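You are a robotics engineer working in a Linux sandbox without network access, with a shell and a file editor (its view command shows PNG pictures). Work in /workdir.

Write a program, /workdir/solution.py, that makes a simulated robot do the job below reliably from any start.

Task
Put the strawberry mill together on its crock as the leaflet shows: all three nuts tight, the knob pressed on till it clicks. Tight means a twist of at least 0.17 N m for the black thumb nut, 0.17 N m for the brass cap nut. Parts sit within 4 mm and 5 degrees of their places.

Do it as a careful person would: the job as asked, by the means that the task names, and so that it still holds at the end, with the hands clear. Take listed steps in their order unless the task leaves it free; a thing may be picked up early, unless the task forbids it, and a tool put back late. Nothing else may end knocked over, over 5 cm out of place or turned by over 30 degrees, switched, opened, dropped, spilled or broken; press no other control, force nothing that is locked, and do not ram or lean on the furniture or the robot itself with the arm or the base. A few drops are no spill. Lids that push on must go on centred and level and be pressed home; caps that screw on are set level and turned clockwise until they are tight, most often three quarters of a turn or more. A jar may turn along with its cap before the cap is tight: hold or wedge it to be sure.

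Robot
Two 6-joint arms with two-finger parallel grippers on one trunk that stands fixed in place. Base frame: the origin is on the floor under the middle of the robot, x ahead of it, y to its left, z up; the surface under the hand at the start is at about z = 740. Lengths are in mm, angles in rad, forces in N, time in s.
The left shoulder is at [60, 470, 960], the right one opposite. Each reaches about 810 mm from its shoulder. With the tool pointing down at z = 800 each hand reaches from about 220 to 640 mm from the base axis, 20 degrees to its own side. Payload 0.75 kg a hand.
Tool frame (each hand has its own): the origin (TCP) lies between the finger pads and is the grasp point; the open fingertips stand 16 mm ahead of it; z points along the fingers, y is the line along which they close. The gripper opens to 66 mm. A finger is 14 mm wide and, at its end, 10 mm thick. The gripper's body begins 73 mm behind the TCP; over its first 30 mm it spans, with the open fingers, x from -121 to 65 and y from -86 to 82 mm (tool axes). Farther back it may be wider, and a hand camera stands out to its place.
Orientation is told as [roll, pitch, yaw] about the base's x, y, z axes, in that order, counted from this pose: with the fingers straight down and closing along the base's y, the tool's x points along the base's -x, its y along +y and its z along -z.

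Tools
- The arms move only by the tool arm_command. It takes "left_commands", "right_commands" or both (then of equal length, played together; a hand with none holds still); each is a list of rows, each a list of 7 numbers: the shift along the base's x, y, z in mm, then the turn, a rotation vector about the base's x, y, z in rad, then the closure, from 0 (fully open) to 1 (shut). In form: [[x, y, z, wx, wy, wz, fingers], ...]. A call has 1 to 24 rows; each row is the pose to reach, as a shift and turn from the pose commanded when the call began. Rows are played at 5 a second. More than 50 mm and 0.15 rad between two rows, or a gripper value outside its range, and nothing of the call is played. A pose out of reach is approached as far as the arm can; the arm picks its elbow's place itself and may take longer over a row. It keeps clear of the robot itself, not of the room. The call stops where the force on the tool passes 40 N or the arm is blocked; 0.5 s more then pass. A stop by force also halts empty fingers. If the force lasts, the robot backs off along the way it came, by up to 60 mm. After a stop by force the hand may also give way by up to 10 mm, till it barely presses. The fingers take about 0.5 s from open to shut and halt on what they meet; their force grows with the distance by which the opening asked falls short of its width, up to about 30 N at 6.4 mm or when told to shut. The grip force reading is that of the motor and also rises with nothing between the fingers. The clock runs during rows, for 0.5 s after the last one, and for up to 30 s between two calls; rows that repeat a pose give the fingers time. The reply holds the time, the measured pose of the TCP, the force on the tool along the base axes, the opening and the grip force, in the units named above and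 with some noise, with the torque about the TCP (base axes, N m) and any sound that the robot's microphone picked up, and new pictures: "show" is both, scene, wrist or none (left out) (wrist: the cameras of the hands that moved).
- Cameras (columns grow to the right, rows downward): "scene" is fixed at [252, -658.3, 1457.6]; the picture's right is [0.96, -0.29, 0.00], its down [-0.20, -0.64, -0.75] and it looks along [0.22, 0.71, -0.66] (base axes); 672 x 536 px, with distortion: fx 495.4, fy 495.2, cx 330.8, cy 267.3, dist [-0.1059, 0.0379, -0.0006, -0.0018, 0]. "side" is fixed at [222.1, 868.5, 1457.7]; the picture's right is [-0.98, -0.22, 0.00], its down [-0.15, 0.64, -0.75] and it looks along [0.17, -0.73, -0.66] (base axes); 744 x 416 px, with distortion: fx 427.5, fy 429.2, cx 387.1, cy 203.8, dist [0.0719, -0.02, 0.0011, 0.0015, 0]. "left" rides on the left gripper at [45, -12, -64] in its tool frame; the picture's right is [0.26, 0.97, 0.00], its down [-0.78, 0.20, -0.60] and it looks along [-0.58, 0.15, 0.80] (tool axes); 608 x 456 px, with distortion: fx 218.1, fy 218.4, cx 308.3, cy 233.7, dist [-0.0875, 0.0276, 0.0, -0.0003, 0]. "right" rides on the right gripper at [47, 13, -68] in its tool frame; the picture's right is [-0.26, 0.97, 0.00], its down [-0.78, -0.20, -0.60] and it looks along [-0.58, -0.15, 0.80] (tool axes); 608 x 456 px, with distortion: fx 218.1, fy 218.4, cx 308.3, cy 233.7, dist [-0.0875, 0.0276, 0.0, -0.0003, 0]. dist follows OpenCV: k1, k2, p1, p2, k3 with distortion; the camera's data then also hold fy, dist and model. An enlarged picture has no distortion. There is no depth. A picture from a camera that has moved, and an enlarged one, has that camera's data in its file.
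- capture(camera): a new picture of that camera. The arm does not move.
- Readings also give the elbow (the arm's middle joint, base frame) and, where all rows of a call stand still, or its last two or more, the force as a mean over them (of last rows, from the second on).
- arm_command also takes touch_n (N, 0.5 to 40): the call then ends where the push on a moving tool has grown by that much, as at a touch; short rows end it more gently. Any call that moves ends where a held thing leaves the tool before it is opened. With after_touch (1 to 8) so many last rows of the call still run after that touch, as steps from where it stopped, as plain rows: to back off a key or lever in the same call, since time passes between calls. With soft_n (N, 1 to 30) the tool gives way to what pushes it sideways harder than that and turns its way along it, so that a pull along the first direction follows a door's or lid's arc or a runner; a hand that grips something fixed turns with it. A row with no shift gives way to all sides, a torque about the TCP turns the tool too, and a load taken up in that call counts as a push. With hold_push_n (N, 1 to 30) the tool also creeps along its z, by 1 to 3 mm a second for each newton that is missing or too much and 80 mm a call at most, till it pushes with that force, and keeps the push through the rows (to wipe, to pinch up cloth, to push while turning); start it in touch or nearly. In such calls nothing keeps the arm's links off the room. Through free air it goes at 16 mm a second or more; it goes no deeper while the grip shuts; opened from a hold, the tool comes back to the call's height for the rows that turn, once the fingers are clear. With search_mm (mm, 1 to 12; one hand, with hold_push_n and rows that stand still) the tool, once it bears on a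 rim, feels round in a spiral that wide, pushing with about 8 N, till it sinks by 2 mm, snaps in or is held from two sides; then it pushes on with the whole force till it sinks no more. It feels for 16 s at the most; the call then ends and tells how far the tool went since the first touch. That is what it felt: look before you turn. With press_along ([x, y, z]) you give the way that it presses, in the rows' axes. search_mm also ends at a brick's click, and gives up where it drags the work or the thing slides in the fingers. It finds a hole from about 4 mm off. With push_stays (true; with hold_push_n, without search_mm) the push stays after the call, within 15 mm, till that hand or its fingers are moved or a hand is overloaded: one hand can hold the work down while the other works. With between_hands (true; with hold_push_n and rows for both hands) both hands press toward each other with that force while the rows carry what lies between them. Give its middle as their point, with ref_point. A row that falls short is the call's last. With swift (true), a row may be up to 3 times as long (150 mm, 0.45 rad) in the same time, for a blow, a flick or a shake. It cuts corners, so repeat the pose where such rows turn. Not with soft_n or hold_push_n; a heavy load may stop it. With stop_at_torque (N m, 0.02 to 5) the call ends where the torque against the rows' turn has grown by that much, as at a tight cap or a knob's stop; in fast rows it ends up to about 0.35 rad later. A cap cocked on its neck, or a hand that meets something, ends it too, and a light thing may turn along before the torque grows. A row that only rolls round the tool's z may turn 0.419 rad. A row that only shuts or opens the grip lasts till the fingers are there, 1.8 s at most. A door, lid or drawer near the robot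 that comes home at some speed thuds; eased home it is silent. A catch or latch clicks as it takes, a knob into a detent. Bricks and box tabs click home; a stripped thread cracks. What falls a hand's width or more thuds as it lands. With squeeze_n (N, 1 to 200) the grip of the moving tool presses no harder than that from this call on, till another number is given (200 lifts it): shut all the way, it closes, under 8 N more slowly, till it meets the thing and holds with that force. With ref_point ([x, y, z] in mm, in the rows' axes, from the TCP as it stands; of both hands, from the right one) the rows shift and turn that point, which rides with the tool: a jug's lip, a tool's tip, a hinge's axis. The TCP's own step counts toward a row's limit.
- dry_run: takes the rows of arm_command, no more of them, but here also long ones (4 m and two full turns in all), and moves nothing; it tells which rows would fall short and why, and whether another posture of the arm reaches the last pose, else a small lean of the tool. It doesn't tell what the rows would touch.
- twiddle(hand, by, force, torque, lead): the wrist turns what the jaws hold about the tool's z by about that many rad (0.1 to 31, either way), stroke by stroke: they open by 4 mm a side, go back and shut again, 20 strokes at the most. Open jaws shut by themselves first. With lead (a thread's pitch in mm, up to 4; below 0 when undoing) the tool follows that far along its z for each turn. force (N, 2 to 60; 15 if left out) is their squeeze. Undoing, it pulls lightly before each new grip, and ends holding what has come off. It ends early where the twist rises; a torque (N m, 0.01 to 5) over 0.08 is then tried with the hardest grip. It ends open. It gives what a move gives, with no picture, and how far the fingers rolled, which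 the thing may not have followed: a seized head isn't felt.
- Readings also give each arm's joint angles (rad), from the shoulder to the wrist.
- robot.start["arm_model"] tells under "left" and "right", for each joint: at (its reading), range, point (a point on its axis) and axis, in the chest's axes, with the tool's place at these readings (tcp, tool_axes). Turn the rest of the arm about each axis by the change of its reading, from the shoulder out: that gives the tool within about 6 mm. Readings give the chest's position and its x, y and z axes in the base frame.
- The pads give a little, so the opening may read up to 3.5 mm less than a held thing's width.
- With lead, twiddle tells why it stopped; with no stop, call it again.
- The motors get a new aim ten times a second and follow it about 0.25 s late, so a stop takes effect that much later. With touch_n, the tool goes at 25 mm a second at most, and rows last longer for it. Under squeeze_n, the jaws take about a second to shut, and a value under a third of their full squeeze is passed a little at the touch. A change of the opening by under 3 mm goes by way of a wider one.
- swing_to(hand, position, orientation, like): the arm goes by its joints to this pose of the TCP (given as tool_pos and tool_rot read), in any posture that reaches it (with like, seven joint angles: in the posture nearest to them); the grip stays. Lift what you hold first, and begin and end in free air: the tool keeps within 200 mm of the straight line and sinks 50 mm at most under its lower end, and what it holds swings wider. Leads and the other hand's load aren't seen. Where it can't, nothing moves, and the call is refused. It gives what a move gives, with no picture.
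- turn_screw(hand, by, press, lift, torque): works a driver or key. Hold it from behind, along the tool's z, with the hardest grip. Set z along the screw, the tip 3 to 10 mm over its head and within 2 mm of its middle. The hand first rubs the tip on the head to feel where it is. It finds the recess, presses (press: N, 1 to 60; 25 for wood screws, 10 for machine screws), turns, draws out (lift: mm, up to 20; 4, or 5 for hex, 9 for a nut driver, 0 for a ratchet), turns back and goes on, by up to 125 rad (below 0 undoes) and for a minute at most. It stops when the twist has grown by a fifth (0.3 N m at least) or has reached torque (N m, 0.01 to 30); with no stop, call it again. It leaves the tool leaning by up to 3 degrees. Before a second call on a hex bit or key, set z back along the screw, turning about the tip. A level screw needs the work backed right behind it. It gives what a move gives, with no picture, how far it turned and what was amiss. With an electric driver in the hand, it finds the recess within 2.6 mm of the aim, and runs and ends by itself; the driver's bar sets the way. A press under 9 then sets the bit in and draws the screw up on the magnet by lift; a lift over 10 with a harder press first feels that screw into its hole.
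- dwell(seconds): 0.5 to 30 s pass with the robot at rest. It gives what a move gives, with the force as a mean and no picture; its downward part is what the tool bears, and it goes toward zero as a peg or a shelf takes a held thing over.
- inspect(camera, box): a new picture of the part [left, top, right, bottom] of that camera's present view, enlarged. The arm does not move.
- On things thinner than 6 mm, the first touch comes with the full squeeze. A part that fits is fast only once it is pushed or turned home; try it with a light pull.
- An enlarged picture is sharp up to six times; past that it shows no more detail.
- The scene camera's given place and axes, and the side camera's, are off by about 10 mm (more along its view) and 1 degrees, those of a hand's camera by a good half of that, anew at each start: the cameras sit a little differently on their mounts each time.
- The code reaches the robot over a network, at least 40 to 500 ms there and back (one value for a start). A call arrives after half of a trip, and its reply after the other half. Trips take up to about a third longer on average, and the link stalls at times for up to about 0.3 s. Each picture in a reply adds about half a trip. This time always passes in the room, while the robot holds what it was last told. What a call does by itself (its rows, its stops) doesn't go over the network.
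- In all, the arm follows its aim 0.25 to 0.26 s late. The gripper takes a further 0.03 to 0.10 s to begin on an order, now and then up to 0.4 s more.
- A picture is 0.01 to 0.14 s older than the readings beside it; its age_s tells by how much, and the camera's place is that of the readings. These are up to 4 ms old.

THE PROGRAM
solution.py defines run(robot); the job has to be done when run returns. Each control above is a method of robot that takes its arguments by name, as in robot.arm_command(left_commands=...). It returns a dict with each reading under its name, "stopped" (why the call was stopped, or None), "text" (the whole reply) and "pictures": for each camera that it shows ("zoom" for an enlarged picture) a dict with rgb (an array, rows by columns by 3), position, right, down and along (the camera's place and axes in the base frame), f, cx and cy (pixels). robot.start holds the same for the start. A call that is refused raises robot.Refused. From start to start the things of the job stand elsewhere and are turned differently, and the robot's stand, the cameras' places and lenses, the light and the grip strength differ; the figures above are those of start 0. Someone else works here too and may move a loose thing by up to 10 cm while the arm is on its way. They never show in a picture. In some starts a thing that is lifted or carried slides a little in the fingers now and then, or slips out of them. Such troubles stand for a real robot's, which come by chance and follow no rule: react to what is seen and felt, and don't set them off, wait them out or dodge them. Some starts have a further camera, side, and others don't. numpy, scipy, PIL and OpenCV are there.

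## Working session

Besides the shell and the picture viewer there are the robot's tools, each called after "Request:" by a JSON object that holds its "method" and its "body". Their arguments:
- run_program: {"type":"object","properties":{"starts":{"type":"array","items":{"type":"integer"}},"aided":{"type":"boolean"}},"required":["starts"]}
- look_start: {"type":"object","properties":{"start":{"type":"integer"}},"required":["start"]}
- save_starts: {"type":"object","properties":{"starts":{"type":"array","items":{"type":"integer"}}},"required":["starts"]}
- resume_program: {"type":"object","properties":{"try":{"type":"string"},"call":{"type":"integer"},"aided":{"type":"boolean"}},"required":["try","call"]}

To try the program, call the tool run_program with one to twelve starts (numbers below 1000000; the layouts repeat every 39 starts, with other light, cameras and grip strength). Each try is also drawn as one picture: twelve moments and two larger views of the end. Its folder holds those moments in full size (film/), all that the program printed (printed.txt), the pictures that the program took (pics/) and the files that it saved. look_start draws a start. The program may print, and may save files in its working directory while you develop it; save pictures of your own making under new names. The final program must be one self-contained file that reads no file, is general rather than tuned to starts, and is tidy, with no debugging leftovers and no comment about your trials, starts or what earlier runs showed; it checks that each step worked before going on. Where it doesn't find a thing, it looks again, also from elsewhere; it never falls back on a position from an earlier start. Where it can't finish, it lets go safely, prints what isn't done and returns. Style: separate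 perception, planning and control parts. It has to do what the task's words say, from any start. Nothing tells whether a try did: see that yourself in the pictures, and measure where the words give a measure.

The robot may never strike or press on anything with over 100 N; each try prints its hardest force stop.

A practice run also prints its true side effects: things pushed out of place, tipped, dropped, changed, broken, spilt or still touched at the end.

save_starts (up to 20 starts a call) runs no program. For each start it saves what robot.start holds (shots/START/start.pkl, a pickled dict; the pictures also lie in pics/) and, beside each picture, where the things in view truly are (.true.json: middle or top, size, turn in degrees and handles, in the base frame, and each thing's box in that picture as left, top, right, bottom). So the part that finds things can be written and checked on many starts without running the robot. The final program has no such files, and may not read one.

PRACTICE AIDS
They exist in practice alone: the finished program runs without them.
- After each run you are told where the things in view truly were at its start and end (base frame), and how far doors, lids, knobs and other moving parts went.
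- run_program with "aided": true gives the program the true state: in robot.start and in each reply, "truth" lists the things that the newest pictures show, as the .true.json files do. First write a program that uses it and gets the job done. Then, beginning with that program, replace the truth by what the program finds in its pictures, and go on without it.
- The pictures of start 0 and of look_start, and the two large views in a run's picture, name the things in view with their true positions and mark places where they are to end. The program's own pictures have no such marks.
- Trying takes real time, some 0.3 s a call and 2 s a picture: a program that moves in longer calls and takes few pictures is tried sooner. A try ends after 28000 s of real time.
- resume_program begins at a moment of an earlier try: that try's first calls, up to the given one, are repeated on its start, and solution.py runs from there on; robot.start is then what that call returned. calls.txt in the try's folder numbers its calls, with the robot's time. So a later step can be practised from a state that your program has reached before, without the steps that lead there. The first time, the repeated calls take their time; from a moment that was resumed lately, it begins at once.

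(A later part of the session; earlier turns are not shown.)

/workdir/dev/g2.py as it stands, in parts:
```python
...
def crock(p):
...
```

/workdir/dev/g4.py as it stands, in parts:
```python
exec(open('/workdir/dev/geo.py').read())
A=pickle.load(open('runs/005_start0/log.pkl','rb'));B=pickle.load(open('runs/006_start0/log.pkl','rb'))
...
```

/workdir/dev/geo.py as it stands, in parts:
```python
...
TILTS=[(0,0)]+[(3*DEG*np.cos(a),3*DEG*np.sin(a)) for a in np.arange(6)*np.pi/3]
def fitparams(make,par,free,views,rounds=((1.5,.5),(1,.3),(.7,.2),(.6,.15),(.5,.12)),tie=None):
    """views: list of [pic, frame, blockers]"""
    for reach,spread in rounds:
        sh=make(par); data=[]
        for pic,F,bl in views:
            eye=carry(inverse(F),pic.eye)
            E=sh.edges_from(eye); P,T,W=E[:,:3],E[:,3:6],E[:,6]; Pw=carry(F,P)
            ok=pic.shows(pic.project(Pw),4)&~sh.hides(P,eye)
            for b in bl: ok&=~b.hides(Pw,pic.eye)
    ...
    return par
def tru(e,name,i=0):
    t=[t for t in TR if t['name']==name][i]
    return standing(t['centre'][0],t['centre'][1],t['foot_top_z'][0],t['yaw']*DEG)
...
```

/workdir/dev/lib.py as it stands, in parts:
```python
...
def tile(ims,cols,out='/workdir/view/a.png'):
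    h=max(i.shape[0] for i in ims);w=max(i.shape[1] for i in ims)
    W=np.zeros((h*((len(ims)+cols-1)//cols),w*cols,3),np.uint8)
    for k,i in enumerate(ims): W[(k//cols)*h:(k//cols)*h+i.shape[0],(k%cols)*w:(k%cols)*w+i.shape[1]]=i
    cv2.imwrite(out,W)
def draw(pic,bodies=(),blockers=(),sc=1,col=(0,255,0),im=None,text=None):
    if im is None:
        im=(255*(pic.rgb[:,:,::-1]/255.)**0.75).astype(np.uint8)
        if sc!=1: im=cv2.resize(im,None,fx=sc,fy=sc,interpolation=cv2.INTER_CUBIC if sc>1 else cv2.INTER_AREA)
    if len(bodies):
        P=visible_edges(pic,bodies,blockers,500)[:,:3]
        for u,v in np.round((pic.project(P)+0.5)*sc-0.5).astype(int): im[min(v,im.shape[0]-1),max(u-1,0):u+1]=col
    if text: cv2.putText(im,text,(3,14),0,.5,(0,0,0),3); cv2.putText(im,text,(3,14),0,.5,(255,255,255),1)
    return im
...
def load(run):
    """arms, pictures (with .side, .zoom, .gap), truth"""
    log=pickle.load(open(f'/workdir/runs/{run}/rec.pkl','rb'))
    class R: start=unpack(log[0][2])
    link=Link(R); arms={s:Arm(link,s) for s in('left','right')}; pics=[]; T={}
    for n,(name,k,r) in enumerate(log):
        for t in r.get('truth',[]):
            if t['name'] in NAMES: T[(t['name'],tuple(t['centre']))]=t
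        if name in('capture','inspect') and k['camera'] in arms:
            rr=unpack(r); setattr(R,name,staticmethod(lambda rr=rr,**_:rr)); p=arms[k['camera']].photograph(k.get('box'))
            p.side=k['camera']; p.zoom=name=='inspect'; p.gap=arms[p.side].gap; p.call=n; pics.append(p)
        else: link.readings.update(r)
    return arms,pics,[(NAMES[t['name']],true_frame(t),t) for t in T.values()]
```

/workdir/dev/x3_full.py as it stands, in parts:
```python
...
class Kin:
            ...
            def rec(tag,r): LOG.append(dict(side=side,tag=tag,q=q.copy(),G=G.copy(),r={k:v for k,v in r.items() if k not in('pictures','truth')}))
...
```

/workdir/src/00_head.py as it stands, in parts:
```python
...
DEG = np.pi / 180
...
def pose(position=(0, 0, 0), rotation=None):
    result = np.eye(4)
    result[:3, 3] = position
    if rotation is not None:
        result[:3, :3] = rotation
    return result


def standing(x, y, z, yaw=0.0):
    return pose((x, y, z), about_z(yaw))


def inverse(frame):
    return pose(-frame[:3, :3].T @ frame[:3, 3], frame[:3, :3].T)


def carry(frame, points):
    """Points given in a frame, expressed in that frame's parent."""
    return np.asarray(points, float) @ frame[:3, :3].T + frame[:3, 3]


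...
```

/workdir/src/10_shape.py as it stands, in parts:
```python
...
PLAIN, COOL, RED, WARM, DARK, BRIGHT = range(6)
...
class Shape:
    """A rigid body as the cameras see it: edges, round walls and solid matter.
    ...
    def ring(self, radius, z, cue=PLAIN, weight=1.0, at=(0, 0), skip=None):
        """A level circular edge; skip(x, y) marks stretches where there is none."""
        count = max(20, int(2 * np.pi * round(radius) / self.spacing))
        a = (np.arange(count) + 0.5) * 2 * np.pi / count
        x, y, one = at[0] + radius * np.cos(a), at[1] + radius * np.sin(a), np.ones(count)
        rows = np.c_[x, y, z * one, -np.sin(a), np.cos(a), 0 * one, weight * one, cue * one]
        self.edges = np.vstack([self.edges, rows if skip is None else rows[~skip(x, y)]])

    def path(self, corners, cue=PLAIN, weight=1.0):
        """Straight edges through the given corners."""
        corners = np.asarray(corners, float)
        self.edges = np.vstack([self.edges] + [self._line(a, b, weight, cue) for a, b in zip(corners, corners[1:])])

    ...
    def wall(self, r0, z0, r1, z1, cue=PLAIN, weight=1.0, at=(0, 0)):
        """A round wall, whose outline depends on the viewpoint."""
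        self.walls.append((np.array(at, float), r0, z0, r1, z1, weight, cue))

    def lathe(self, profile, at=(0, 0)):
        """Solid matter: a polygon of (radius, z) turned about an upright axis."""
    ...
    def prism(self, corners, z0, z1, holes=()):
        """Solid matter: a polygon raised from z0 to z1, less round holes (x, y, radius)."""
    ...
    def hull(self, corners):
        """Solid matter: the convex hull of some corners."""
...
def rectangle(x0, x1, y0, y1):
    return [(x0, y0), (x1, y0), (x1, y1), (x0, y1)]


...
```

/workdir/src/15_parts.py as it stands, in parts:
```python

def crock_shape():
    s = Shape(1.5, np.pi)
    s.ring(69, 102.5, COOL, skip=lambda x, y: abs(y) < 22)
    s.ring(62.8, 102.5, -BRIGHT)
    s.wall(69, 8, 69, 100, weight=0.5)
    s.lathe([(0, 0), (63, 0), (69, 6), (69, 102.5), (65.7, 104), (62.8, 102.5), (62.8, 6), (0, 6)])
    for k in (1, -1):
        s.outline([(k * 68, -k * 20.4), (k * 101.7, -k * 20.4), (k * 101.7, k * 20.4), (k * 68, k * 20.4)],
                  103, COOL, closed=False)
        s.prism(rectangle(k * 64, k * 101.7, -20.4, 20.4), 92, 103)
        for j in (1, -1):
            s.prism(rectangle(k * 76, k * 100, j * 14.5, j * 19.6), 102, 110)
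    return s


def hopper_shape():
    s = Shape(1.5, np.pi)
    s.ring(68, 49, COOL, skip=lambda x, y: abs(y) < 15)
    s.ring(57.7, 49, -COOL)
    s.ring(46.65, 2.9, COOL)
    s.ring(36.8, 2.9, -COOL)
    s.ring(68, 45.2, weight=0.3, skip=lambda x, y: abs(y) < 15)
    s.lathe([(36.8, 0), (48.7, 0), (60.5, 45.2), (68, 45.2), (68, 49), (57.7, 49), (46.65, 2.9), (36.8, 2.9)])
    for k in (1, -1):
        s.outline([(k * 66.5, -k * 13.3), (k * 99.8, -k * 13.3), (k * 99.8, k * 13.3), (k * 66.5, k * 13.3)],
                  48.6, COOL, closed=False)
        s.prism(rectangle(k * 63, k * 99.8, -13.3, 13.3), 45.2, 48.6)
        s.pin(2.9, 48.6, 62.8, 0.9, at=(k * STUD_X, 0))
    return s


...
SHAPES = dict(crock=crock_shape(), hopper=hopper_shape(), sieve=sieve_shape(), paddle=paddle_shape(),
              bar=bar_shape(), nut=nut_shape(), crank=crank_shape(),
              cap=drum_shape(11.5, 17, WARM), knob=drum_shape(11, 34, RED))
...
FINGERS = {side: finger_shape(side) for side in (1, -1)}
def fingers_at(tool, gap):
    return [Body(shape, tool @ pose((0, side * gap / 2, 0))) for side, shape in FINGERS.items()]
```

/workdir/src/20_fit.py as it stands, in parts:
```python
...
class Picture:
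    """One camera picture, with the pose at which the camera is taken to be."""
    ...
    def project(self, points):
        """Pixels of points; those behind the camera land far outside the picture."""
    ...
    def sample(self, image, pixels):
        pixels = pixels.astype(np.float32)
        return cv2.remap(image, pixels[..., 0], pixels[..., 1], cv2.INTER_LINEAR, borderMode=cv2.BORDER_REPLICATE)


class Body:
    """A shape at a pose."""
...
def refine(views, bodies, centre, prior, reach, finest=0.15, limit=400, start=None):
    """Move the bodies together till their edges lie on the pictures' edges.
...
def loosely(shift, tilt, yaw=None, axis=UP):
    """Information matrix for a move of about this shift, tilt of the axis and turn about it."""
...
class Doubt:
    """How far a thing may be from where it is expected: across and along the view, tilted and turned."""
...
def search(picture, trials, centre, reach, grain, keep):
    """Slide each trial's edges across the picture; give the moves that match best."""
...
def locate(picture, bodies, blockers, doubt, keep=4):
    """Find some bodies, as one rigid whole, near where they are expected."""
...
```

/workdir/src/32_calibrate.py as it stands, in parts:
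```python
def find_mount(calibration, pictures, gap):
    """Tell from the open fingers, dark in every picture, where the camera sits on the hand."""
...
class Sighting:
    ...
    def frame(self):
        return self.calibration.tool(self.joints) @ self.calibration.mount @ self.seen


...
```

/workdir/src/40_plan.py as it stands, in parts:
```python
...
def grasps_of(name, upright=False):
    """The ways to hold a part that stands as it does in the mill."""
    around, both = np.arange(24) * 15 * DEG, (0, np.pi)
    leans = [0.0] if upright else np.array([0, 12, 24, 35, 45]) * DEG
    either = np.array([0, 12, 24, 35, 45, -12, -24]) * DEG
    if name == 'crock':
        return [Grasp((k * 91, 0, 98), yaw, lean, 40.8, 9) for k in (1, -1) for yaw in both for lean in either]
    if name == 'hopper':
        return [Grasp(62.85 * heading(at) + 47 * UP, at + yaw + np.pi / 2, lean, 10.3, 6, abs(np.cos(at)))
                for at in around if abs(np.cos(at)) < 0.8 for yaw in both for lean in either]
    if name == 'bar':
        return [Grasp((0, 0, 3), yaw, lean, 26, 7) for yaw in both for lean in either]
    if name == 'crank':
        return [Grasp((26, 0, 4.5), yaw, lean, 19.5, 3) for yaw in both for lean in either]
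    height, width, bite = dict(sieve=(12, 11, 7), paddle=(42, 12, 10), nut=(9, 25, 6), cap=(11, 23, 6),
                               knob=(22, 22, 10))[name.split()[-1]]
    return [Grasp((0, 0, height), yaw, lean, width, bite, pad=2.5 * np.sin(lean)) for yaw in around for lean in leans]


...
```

```bash
cd /workdir; cat runs/009_start0/log.txt; ls runs/009_start0; tail -3 runs/009_start0/calls.txt | cut -c1-200; cat > dev/m.py <<'E'
#!/usr/bin/env python
# m.py run [first call] [last call] [cols] [scale]: montage of the fit overlays
import sys,glob,cv2,numpy as np,re
run=glob.glob('/workdir/runs/'+sys.argv[1]+'*')[0]; a=sys.argv[2:]+[None]*4
lo,hi,cols,sc=int(a[0] or 0),int(a[1] or 9999),int(a[2] or 4),float(a[3] or .75)
ims=[cv2.resize(cv2.imread(f),None,fx=sc,fy=sc,interpolation=cv2.INTER_AREA) for f in sorted(glob.glob(run+'/fit*.jpg')) if lo<=int(re.search(r'fit(\d+)',f)[1])<=hi]
h=int(456*sc);w=int(608*sc);cols=min(cols,len(ims))
W=np.zeros((h*((len(ims)+cols-1)//cols),w*cols,3),np.uint8)
for k,i in enumerate(ims):
    f=min(1,h/i.shape[0],w/i.shape[1]); i=cv2.resize(i,(int(i.shape[1]*f),int(i.shape[0]*f)),interpolation=cv2.INTER_AREA)
    W[(k//cols)*h:(k//cols)*h+i.shape[0],(k%cols)*w:(k%cols)*w+i.shape[1]]=i
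cv2.imwrite('/workdir/view/a.png',W); print(len(ims),W.shape)
E
chmod +x dev/m.py; dev/m.py 009 55
```

```text
[12] True [ 12.05  -3.63 -11.9   -0.    -0.    -0.  ]
[13] arrive [-0.   0.9  4.  -0.2 -0.5  0.3]
[14] locate hopper 0.77 400 [ 7.5 -1.5  1.7 -0.8 -2.3  1.3] 1.18
[15] arrive [-1.8 -0.  -2.6 -0.2  0.1  0. ]
[16] locate hopper 0.72 400 [ 0.4 -0.2  0.3 -0.4  0.1 -0.1] 1.29
[17] arrive [-0.2  0.6  3.1  0.4  0.   0.3]
[18] locate hopper 0.74 400 [-0.8  2.4  0.2  0.2  0.2 -0. ] 1.07
[20] arrive [ 1.4 -0.4  2.4 -0.3  0.2 -0.1]
[21] locate hopper 0.69 400 [-0.9 -0.1 -0.8  0.2 -0.1 -0. ] 0.46
[23] arrive [-0.6  0.8 -2.3  0.3  0.4  0.6]
[24] locate hopper 0.81 400 [-0.8  0.3 -0.1 -0.  -0.2 -0. ] 0.3
[26] arrive [-0.8  1.1  1.5  0.1 -0.5 -0.5]
[27] locate crock 0.73 400 [-3.5  2.6  3.9  0.1  0.3 -0.2] 0.43
[28] arrive [-1.3  0.6  0.5  0.1  0.3  0.3]
[29] locate crock 0.66 400 [ 0.1  0.1  0.3  0.1  0.1 -3.3] 0.28
[40] True [ 0.   -5.06 -0.35 -0.   -0.    0.01]
[41] arrive [-2.1 -1.6  1.4 -0.1  0.3 -0.3]
[42] locate bar 0.64 400 [-1.8 14.7  3.7  8.   0.4 -6.3] 0.9
[43] arrive [-1.9 -1.2 -5.4 -0.4  0.9 -0. ]
[44] locate bar 0.63 400 [-0.3  2.  -1.1  0.6  0.3  0.1] 0.6
[45] arrive [ 1.1 -1.2  2.3  0.2 -0.1 -0.2]
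[46] locate bar 0.47 400 [-6.  -9.3 12.3  5.5  0.9  0.7] 0.58
[48] arrive [ 2.  -2.4 -0.5 -1.1  0.3 -0.4]
[49] locate bar 0.68 400 [ 0.3 -0.3  0.9 -0.1  0.1  0.2] 0.25
[51] arrive [ 2.2  1.9  2.6 -0.8  0.1 -0.5]
[52] locate bar 0.79 400 [-0.3  0.7  0.1  1.8  0.3  0.2] 0.16
[53] arrive [ 0.8  3.2  2.7  0.6 -0.3  0.2]
[54] locate crock 0.72 400 [  9.7 -14.7   5.1   0.8  -0.2  -1.3] 0.32
[55] arrive [-1.5  0.1 -1.8  0.4  0.3  0. ]
[56] locate crock 0.73 400 [-0.7 -0.4  0.2  0.2  0.6  0.8] 0.41
[57] misfits [1, 1, 1, 1, 2, 3, 163, 4, 2, 246, 1, 3, 4, 7]
[57] crock [-3.25 -2.18  1.82  0.    0.   -0.47]
[57] hopper [-3.88 -1.47 -1.08  0.    0.   -0.24]
[57] bar [-3.71 -0.94 -0.66  0.    0.   -0.29]
[57] checkpoint cal
[57] 0.08 62.8 0.0 [[ -0.96   0.27   0.   418.46]
 [  0.27   0.96   0.    66.43]
 [  0.     0.    -1.   846.82]
 [  0.     0.     0.     1.  ]]
[59] arrive [-0.9  0.2  1.4 -0.1 -0.1 -0. ]
[60] locate crock 0.54 400 [-0.  -0.7  0.2 -0.1  0.2  1.4] 0.22
[61] glide [-0.4  1.2  0.3 -0.  -0.3  0.4]
[66] True
[66] settle [-0.5  0.1  0.8  0.3 -0.2  0. ]
[67] gap 44.0 30.1 [ 2.9 -4.4 -0.8]
[67] checkpoint grip
[69] 1 [ 1.8  6.6 -0.6  0.5  0.3  0.6] lead [-12.39 -20.08   4.52  -2.78   2.88   2.19] [ 10.6 -14.3   0.3] 44.0
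[70] 2 [ 0.9  3.2 -0.7  0.   0.1  0.7] lead [-18.23 -23.72  13.64  -2.59  -1.31   7.75] [  7.7 -10.7  -1.2] 44.0
[71] 3 [-0.2 -0.9 -0.3  0.   0.1 -0.3] lead [-17.03 -20.26   8.78  -1.16   2.74   2.52] [  9.9 -12.4  -0.7] 43.8
[72] 4 [-1.5 -2.3 -0.7 -0.1  0.  -0.3] lead [-11.52 -17.72   7.12   0.44   1.73   2.75] [  9.1 -10.7  -2.1] 43.8
[73] 5 [-1.4  0.4 -0.4 -0.   0.   0.1] lead [-10.16 -20.83  13.83   0.86  -1.96   4.73] [  9.1 -10.3  -0.2] 43.8
[74] 6 [ 1.6  0.1 -0.3  0.1  0.1 -0. ] lead [-13.22 -15.61   6.44   1.6    3.27   0.59] [  8.4 -11.   -0.2] 43.8
[75] 0 [ 1.3 -0.7 -0.2  0.2  0.1  0.2] lead [-13.25  -9.7   -2.54  -0.44   9.5    5.17] [ 3.6 -6.7 -0.7] 43.8
[76] 1 [ 1.7 -1.3 -1.1 -0.1 -0.1  0.2] lead [-13.42  -2.94  -9.09  -0.71   7.24   8.33] [-2.3  0.9 -1.6] 43.8
[77] 2 [ 1.3 -1.3 -2.1 -0.2 -0.1 -0.1] lead [-14.01   3.39 -11.19   1.37  -1.18   5.53] [-6.4  4.3 -4.5] 43.8
[78] [('crock', [441.0, 155.0, 796.0], 146.0, 1, [739.0, 854.0])]
[79] eased [ 1.2 -1.1 -2.2 -0.3 -0.2  0. ] [-3.73  2.49 -2.89  1.21 -3.2   3.62]
[80] open [ 1.1 -1.  -2.3 -0.3 -0.2 -0.2] [-3.71  1.81 -1.35  1.14 -4.99  0.64]
[82] locate crock 0.63 400 [-2.7  1.7 -0.1 -0.   0.1  0.9] 0.34
[82] [[ -0.84  -0.55   0.   437.09]
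 [  0.55  -0.84   0.   151.64]
 [  0.     0.     1.   741.98]
 [  0.     0.     0.     1.  ]] [('crock', [441.0, 155.0, 795.0], 146.0, 0, [740.0, 851.0])]
[83] checkpoint towed
calls.txt
ck_cal.pkl
ck_grip.pkl
ck_towed.pkl
film
film.png
fit0014_hopper.jpg
fit0014_hopper.pkl
fit0016_hopper.jpg
fit0016_hopper.pkl
fit0018_hopper.jpg
fit0018_hopper.pkl
fit0021_hopper.jpg
fit0021_hopper.pkl
fit0024_hopper.jpg
fit0024_hopper.pkl
fit0027_crock.jpg
fit0027_crock.pkl
fit0029_crock.jpg
fit0029_crock.pkl
fit0042_bar.jpg
fit0042_bar.pkl
fit0044_bar.jpg
fit0044_bar.pkl
fit0046_bar.jpg
fit0046_bar.pkl
fit0049_bar.jpg
fit0049_bar.pkl
fit0052_bar.jpg
fit0052_bar.pkl
fit0054_crock.jpg
fit0054_crock.pkl
fit0056_crock.jpg
fit0056_crock.pkl
fit0060_crock.jpg
fit0060_crock.pkl
fit0068_side.jpg
fit0078_side.jpg
fit0082_crock.jpg
fit0082_crock.pkl
log.txt
pics
printed.txt
rec.pkl
solution.py
81 175.8 s arm_command
82 176.2 s inspect
83 180.2 s arm_command
5 (684, 1824, 3)
```

View /workdir/view/a.png

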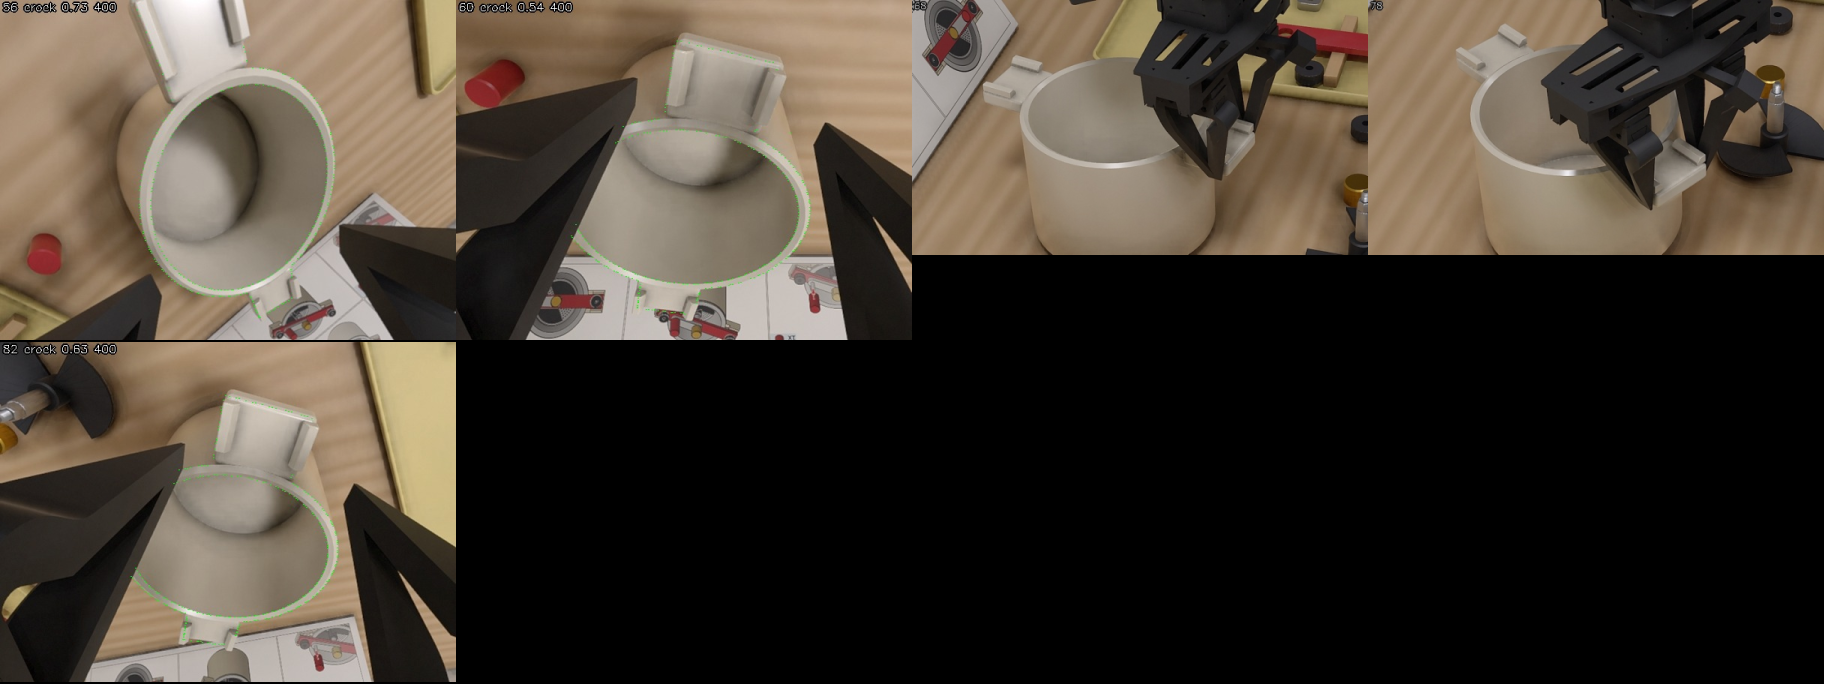

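```bash
cd /workdir; cat >> dev/lib.py <<'E'
def shape_named(n): return FINGERS[n[1]] if isinstance(n,tuple) else SHAPES[n]
def loadfit(f):
    d=pickle.load(open(f,'rb')); p=Picture.__new__(Picture); vars(p).update(d['pic']); p._tones={}
    p.rgb=cv2.imdecode(np.frombuffer(d['png'],np.uint8),1); d['p']=p; d['file']=f
    d['B']=[Body(shape_named(n),F) for n,F in d['bodies']]; d['K']=[Body(shape_named(n),F) for n,F in d['blockers']]; d['D']=Doubt(**d['doubt'])
    return d
def ortho(pic,F,xs,ys,z,sc=8):
    g=np.stack(np.meshgrid(np.arange(xs[0],xs[1],1/sc),np.arange(ys[1],ys[0],-1/sc),[z]),-1)[:,:,0]
    im=pic.sample(pic.rgb,pic.project(carry(F,g)))[:,:,::-1].astype(float); lo,hi=np.percentile(im,(2,99.5)); im=np.clip((im-lo)/(hi-lo)*255,0,255).astype(np.uint8).copy()
    for x in range(int(np.ceil(xs[0]/10))*10,int(xs[1]),10):
        for y in range(int(np.ceil(ys[0]/10))*10,int(ys[1]),10): cv2.circle(im,(int((x-xs[0])*sc),int((ys[1]-y)*sc)),1,(0,0,255),-1)
        cv2.putText(im,str(x),(int((x-xs[0])*sc)-8,10),0,.35,(255,0,0))
    for y in range(int(np.ceil(ys[0]/10))*10,int(ys[1]),10): cv2.putText(im,str(y),(0,int((ys[1]-y)*sc)+3),0,.35,(255,0,0))
    return im
from scipy.optimize import least_squares
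_g=open('/workdir/dev/geo.py').read(); exec(_g[_g.index('def fitparams'):_g.index('def tru(')])
E
cat > dev/t4.py <<'E'
exec(open('/workdir/dev/lib.py').read())
ims=[]
for f in sorted(glob.glob('runs/009_start0/fit*crock.pkl')):
    d=loadfit(f); F=d['move']@d['B'][0].frame
    print(f,carry(inverse(F),d['p'].eye))
    ims.append(ortho(d['p'],F,(55,112),(-32,32),103,8))
tile(ims[:2]+ims[3:4]+ims[4:],5)
E
python dev/t4.py
```

```text
runs/009_start0/fit0027_crock.pkl [100.3  -53.8  278.98]
runs/009_start0/fit0029_crock.pkl [116.81  14.64 260.32]
runs/009_start0/fit0054_crock.pkl [ 61.72 100.15 264.4 ]
runs/009_start0/fit0056_crock.pkl [ 88.61  58.71 257.26]
runs/009_start0/fit0060_crock.pkl [146.1   11.18 224.21]
runs/009_start0/fit0082_crock.pkl [143.32  11.79 236.62]
```

View /workdir/view/a.png

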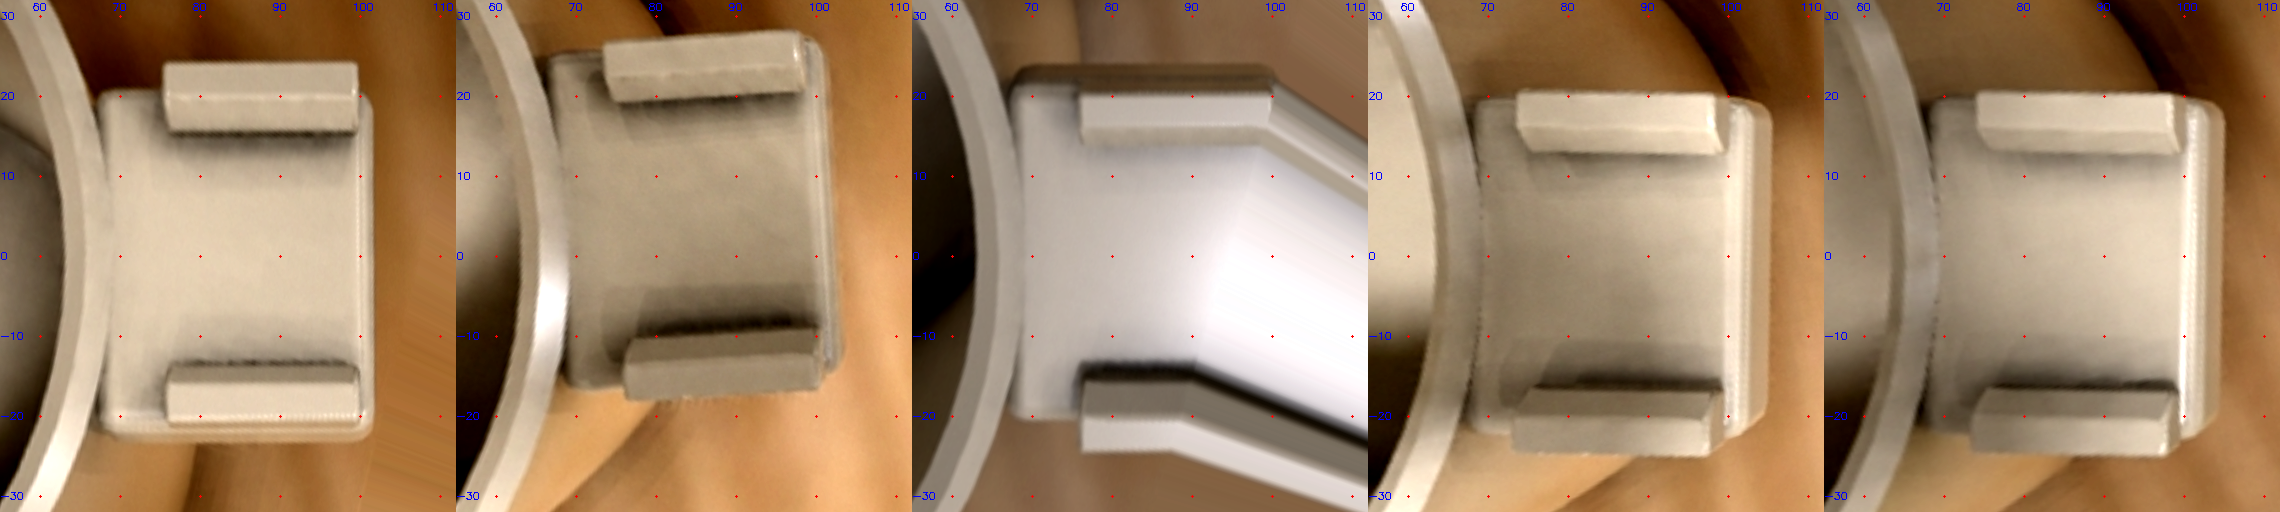

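```bash
cd /workdir; cat > dev/f6.py <<'E'
exec(open('/workdir/dev/lib.py').read())
def make(p):
    s=Shape(1.5,np.pi)
    s.ring(69, 104, COOL, skip=lambda x, y: abs(y) < 22)
    s.ring(p['ri'], p['zi'], -BRIGHT)
    s.ring(p['ro2'], p['zo2'], weight=.3, skip=lambda x, y: abs(y) < 22)
    s.wall(69, 8, 69, 100, weight=0.5)
    s.lathe([(0, 0), (63, 0), (69, 6), (69, 103.5), (65.7, 105), (62.8, 103.5), (62.8, 6), (0, 6)])
    for k in (1,-1):
        s.path([(k*p['xe'],-k*19,p['ze']),(k*p['xe'],k*19,p['ze'])],COOL,2)
        s.prism(rectangle(k * 64, k * 101, -20.4, 20.4), 95, 103)
        for j in (1,-1):
            prof=[(p['y0'],p['z0']),(p['y1'],p['z1']),(p['y2'],p['z2'])]
            for y,z in prof: s.path([(k*76.5,j*y,z),(k*99,j*y,z)],PLAIN,2)
            for x in(p['xa'],p['xb']): s.path([(k*x,j*y,z) for y,z in prof],PLAIN,2)
            s.hull([(k*x,j*y,z) for x in(77,99) for y,z in((15,104),(18,110),(21,108.5),(19,103))])
    return s
par=dict(ri=62.8,zi=104,ro2=67.7,zo2=105.2,xe=101.7,ze=103.5,y0=14.5,z0=104.5,y1=17.5,z1=111,y2=21.7,z2=109.3,xa=76,xb=99.7)
sh=make(par); views=[]
for f in sorted(glob.glob('runs/009_start0/fit*crock.pkl')):
    d=loadfit(f); F=d['move']@d['B'][0].frame@pose([0,0,-1.5]); views.append([d['p'],F,d['K']])
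for s in (0,10,2,5):
    arms,pics,T=load(f'008_start{s}'); TF={n:F for n,F,t in T}
    for side,A in arms.items():
        P=[p for p in pics if p.side==side]; find_mount(A.calibration,P[:7],P[0].gap)
        for p in P[8:10]:
            tool=A.calibration.tool(p.joints); p.frame=tool@A.calibration.mount; K=fingers_at(tool,p.gap)
            fit=locate(p,[Body(SHAPES['crock'],TF['crock'])],K,Doubt(45,20,7*DEG,9*DEG))
            if fit.score>.55: views.append([p,fit.move@TF['crock']@pose([0,0,-1.5]),K])
print(len(views))
def relocate(sh):
    sc=[]
    for v in views:
        best=None
        for y in(-3,-1.5,0,1.5,3):
            G=v[1]@standing(0,0,0,y*DEG); f=refine([(v[0],v[2])],[Body(sh,G)],carry(G,[0,0,100]),loosely(3,1*DEG,2*DEG),1.5,.2,limit=900)
            if best is None or f.score>best[0]: best=(f.score,f.move@G)
        v[1]=best[1]; sc.append(round(best[0],2))
    print(sc)
relocate(sh)
par=fitparams(make,par,list(par),views); sh=make(par); relocate(sh)
par=fitparams(make,par,list(par),views,rounds=((.7,.2),(.5,.12))); sh=make(par)
tile([draw(p,[Body(sh,F)],K,sc=1.5)[:600,:900] for p,F,K in (views[0],views[1],views[4],views[7])],2)
E
python dev/f6.py
```

```text
Traceback (most recent call last):
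  File "/workdir/dev/f6.py", line 23, in <module>
    arms,pics,T=load(f'008_start{s}'); TF={n:F for n,F,t in T}
                ~~~~^^^^^^^^^^^^^^^^^
  File "<string>", line 34, in load
  File "<string>", line 1289, in photograph
  File "<string>", line 488, in project
ValueError: operands could not be broadcast together with shapes (4,) (3,) 
```

```bash
cd /workdir; sed -i "s/p=arms\[k\['camera'\]\].photograph(k.get('box'))/p=arms[k['camera']].photograph(np.zeros((2,3)) if name=='inspect' else None)/" dev/lib.py; python dev/f6.py
```

```text
20
[0.57, 0.49, 0.51, 0.52, 0.43, 0.49, 0.55, 0.52, 0.54, 0.52, 0.55, 0.61, 0.59, 0.52, 0.53, 0.52, 0.5, 0.61, 0.53, 0.63]
{'ri': (62.81, 0.01), 'zi': (103.95, 0.02), 'ro2': (69.0, 0.01), 'zo2': (104.0, 0.03), 'xe': (101.87, 0.02), 'ze': (101.85, 0.05), 'y0': (14.39, 0.01), 'z0': (104.89, 0.04), 'y1': (17.32, 0.01), 'z1': (109.68, 0.03), 'y2': (21.9, 0.01), 'z2': (109.5, 0.03), 'xa': (76.04, 0.02), 'xb': (99.92, 0.02)}
[0.63, 0.59, 0.59, 0.58, 0.52, 0.59, 0.64, 0.61, 0.58, 0.62, 0.62, 0.7, 0.71, 0.63, 0.63, 0.59, 0.62, 0.72, 0.66, 0.73]
{'ri': (62.81, 0.01), 'zi': (103.95, 0.02), 'ro2': (69.0, 0.01), 'zo2': (104.0, 0.03), 'xe': (101.87, 0.02), 'ze': (101.73, 0.08), 'y0': (14.33, 0.01), 'z0': (104.97, 0.04), 'y1': (17.34, 0.01), 'z1': (109.64, 0.03), 'y2': (21.9, 0.01), 'z2': (109.53, 0.03), 'xa': (76.04, 0.02), 'xb': (99.93, 0.02)}
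```

View /workdir/view/a.png

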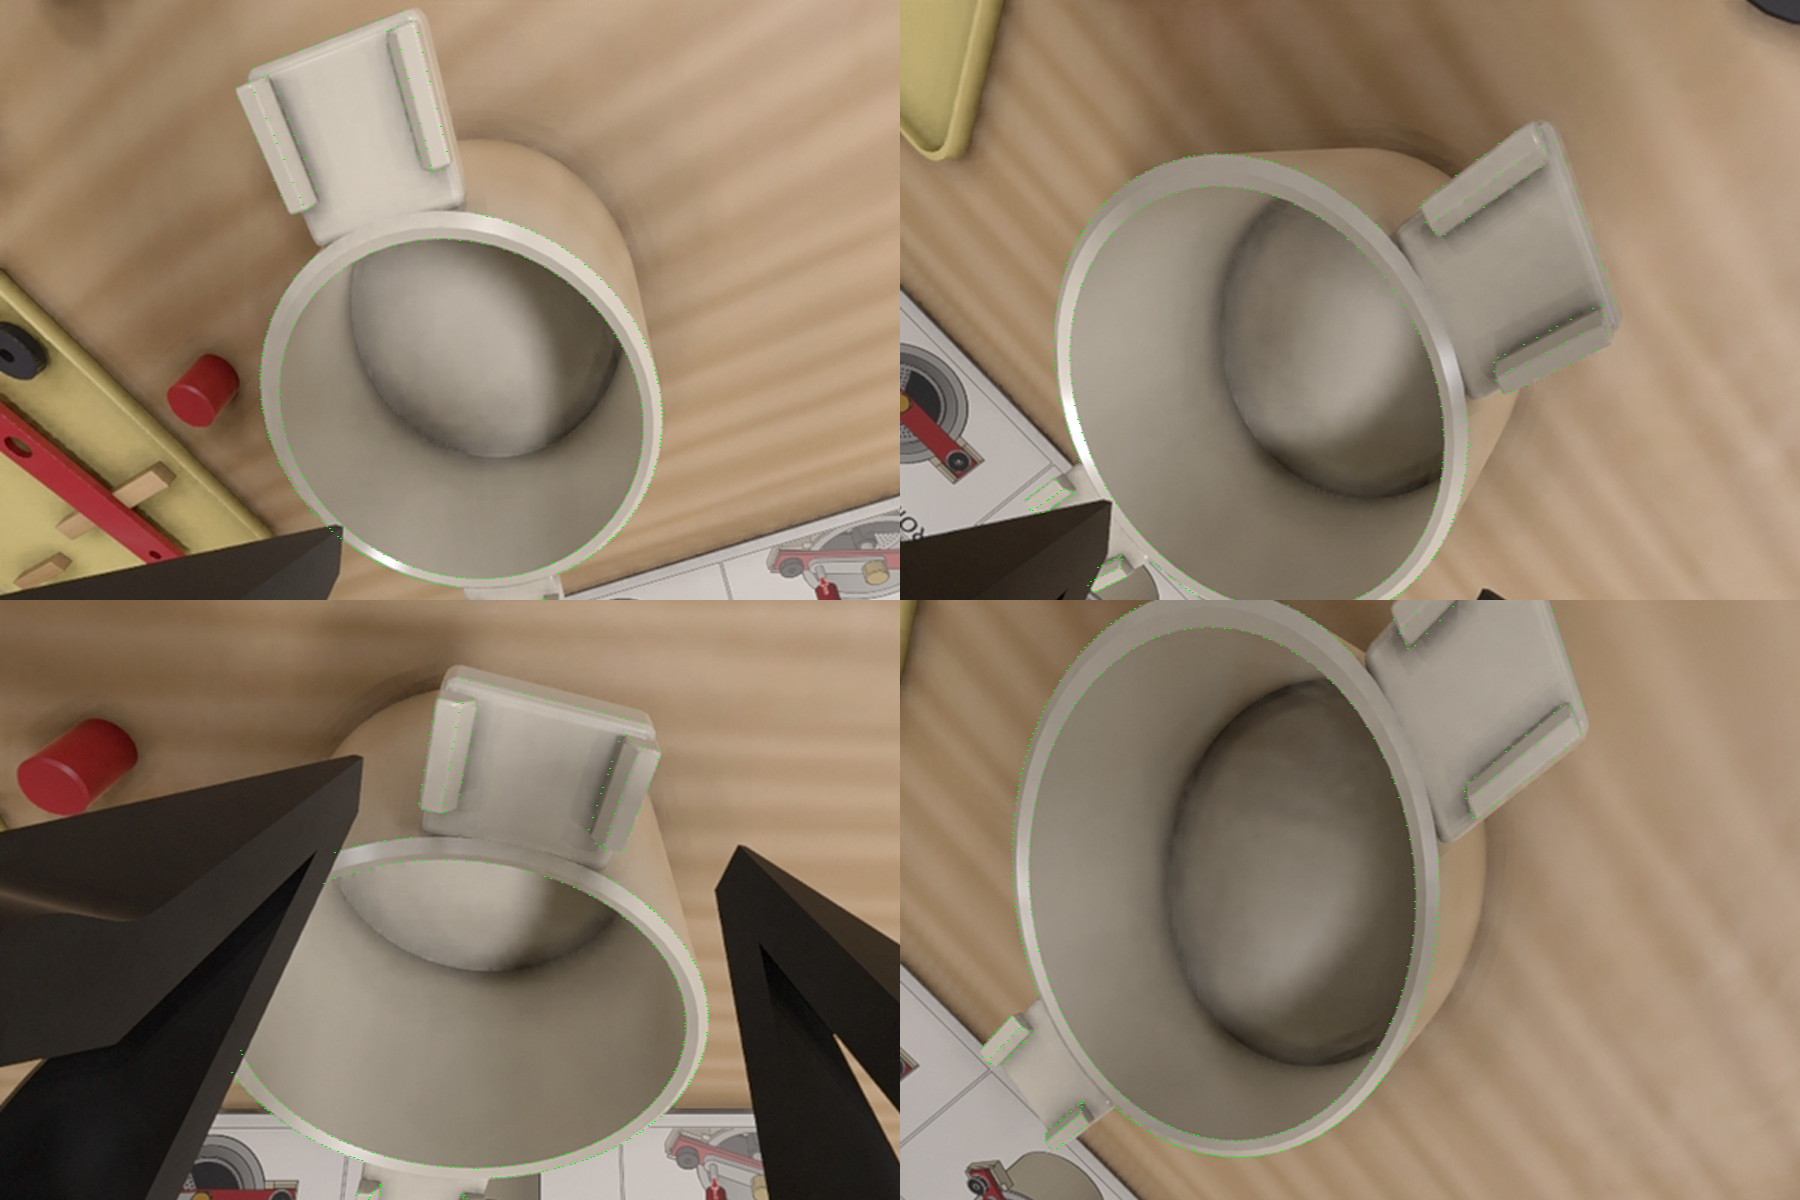

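```bash
cd /workdir; python - <<'E'
p='/workdir/src/15_parts.py'; s=open(p).read()
a=s.index("def crock_shape"); b=s.index("def hopper_shape")
s=s[:a]+'''def crock_shape():
    s = Shape(1.5, np.pi)
    s.ring(69, 105, COOL, skip=lambda x, y: abs(y) < 22)
    s.ring(62.8, 105, -BRIGHT)
    s.wall(69, 8, 69, 100, weight=0.5)
    s.lathe([(0, 0), (63, 0), (69, 6), (69, 105), (65.9, 106), (62.8, 105), (62.8, 6), (0, 6)])
    ridge = [(14.35, 106), (17.35, 110.6), (21.9, 110.5)]
    for k in (1, -1):
        s.path([(k * 101.9, -k * 19, 102.8), (k * 101.9, k * 19, 102.8)], COOL, 2)
        s.prism(rectangle(k * 64, k * 101.5, -20.6, 20.6), 94, 104.5)
        for j in (1, -1):
            for y, z in ridge:
                s.path([(k * 76.5, j * y, z), (k * 99.5, j * y, z)], weight=2)
            for x in (76, 99.9):
                s.path([(k * x, j * y, z) for y, z in ridge], weight=2)
            s.hull([(k * x, j * y, z) for x in (76, 99.9) for y, z in ridge + [(14.5, 104), (19, 104)]])
    return s


'''+s[b:]
open(p,'w').write(s)
E
sed -i 's/Grasp((k \* 91, 0, 98), yaw, lean, 40.8, 9)/Grasp((k * 91, 0, 102), yaw, lean, 43.8, 9)/' src/40_plan.py
cat > dev/q.py <<'E'
exec(open('/workdir/dev/lib.py').read())
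log=pickle.load(open(glob.glob(f'/workdir/runs/{sys.argv[1]}*')[0]+'/rec.pkl','rb')); side=sys.argv[2]
for n in range(int(sys.argv[3]),int(sys.argv[4])+1):
    name,k,r=log[n]; p=log[n-1][2]
    rows=k.get(side+'_commands')
    J=side+'_joint angles'
    print(n,name,len(rows) if rows else '',(np.array(rows[-1])*[1,1,1,1e3,1e3,1e3,1]).round(1) if rows else '', (np.array(r[J])-p[J])[[0,1,3,4,5,6]]*1000 if J in r and J in p else '', np.array(r[side+'_tool_pos'])-p[side+'_tool_pos'] if J in r and J in p else '',r.get('time'))
E
python dev/q.py 009 left 61 67; python - <<'E'
import pickle
log=pickle.load(open('/workdir/runs/009_start0/rec.pkl','rb')); print(log[67][2]['text'])
E
```

```text
61 arm_command 5 [ -2.7  -2.  -49.3   0.1  14.5  27.5   0. ]   148.0
62 arm_command 2 [-0.9  2.7 -0.1 13.4  5.   4.7  0. ] [ 0.  2.  9. -4. -1. 11.] [-1.1  2.2 -2.8] 149.3
63 arm_command 3 [  0.7  -2.3  12.2 -25.6 -16.1  -7.    0. ] [ 0.  0.  8.  4. -9. -4.] [-1.2 -0.1 -2.4] 150.8
64 arm_command 2 [  3.1  -1.7   6.9  -5.8 -12.8  -1.4   0. ] [ 0. -2. -5. -4.  9.  0.] [0.4 0.2 2. ] 152.1
65 arm_command 2 [ 5.9  3.1  1.1 -6.4 -6.1 11.7  0. ] [-3. -3. -2.  2. -6. -3.] [2.5 0.1 2.5] 153.3
66 arm_command 2 [-1.9 -1.8  0.1 -9.2  9.9  3.2  0. ] [ 0. -2.  0.  7. -1.  0.] [-0.4 -1.3  0.3] 154.6
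67 arm_command 1 [ 0. -0.  0.  0.  0.  0.  1.] [-2.  0.  0.  2. -2.  0.] [ 0.  -0.3  0.5] 156.4
time: 156.4
left_tool_pos: [419.8, 61.5, 847.4]
left_tool_rot: [-0.042, -0.01, -0.218]
left_contact_force: [2.9, -4.4, -0.8]
left_mean force: [4.02, -4.61, -1.03]
left_ft_torque: [0.21, 0.19, -0.19]
left_finger_gap: 44.0
left_finger_force: 30.1
left_joint angles: [0.838, 0.766, 0.0, 1.101, 0.03, 1.241, 0.611]
left_elbow: [226.0, 283.7, 1135.3]
right_tool_pos: [322.8, -491.0, 1017.8]
right_tool_rot: [0.084, -0.148, -0.204]
right_contact_force: [3.4, 0.0, 0.2]
right_mean force: [2.98, 0.52, 0.36]
right_ft_torque: [0.02, -0.06, -0.09]
right_finger_gap: 66.4
right_finger_force: 0.0
right_joint angles: [-0.136, -0.407, 0.0, 2.126, 0.077, 1.271, 0.045]
right_elbow: [-4.8, -460.3, 1257.1]
left joints allow a turn about the tool's z of: [3.665, -2.443]
chest position: [0.0, -0.1, 960.0]
chest axes: [[1.0, 0.0, -0.0001], [0.0, 1.0, 0.0], [0.0001, 0.0, 1.0]]
```

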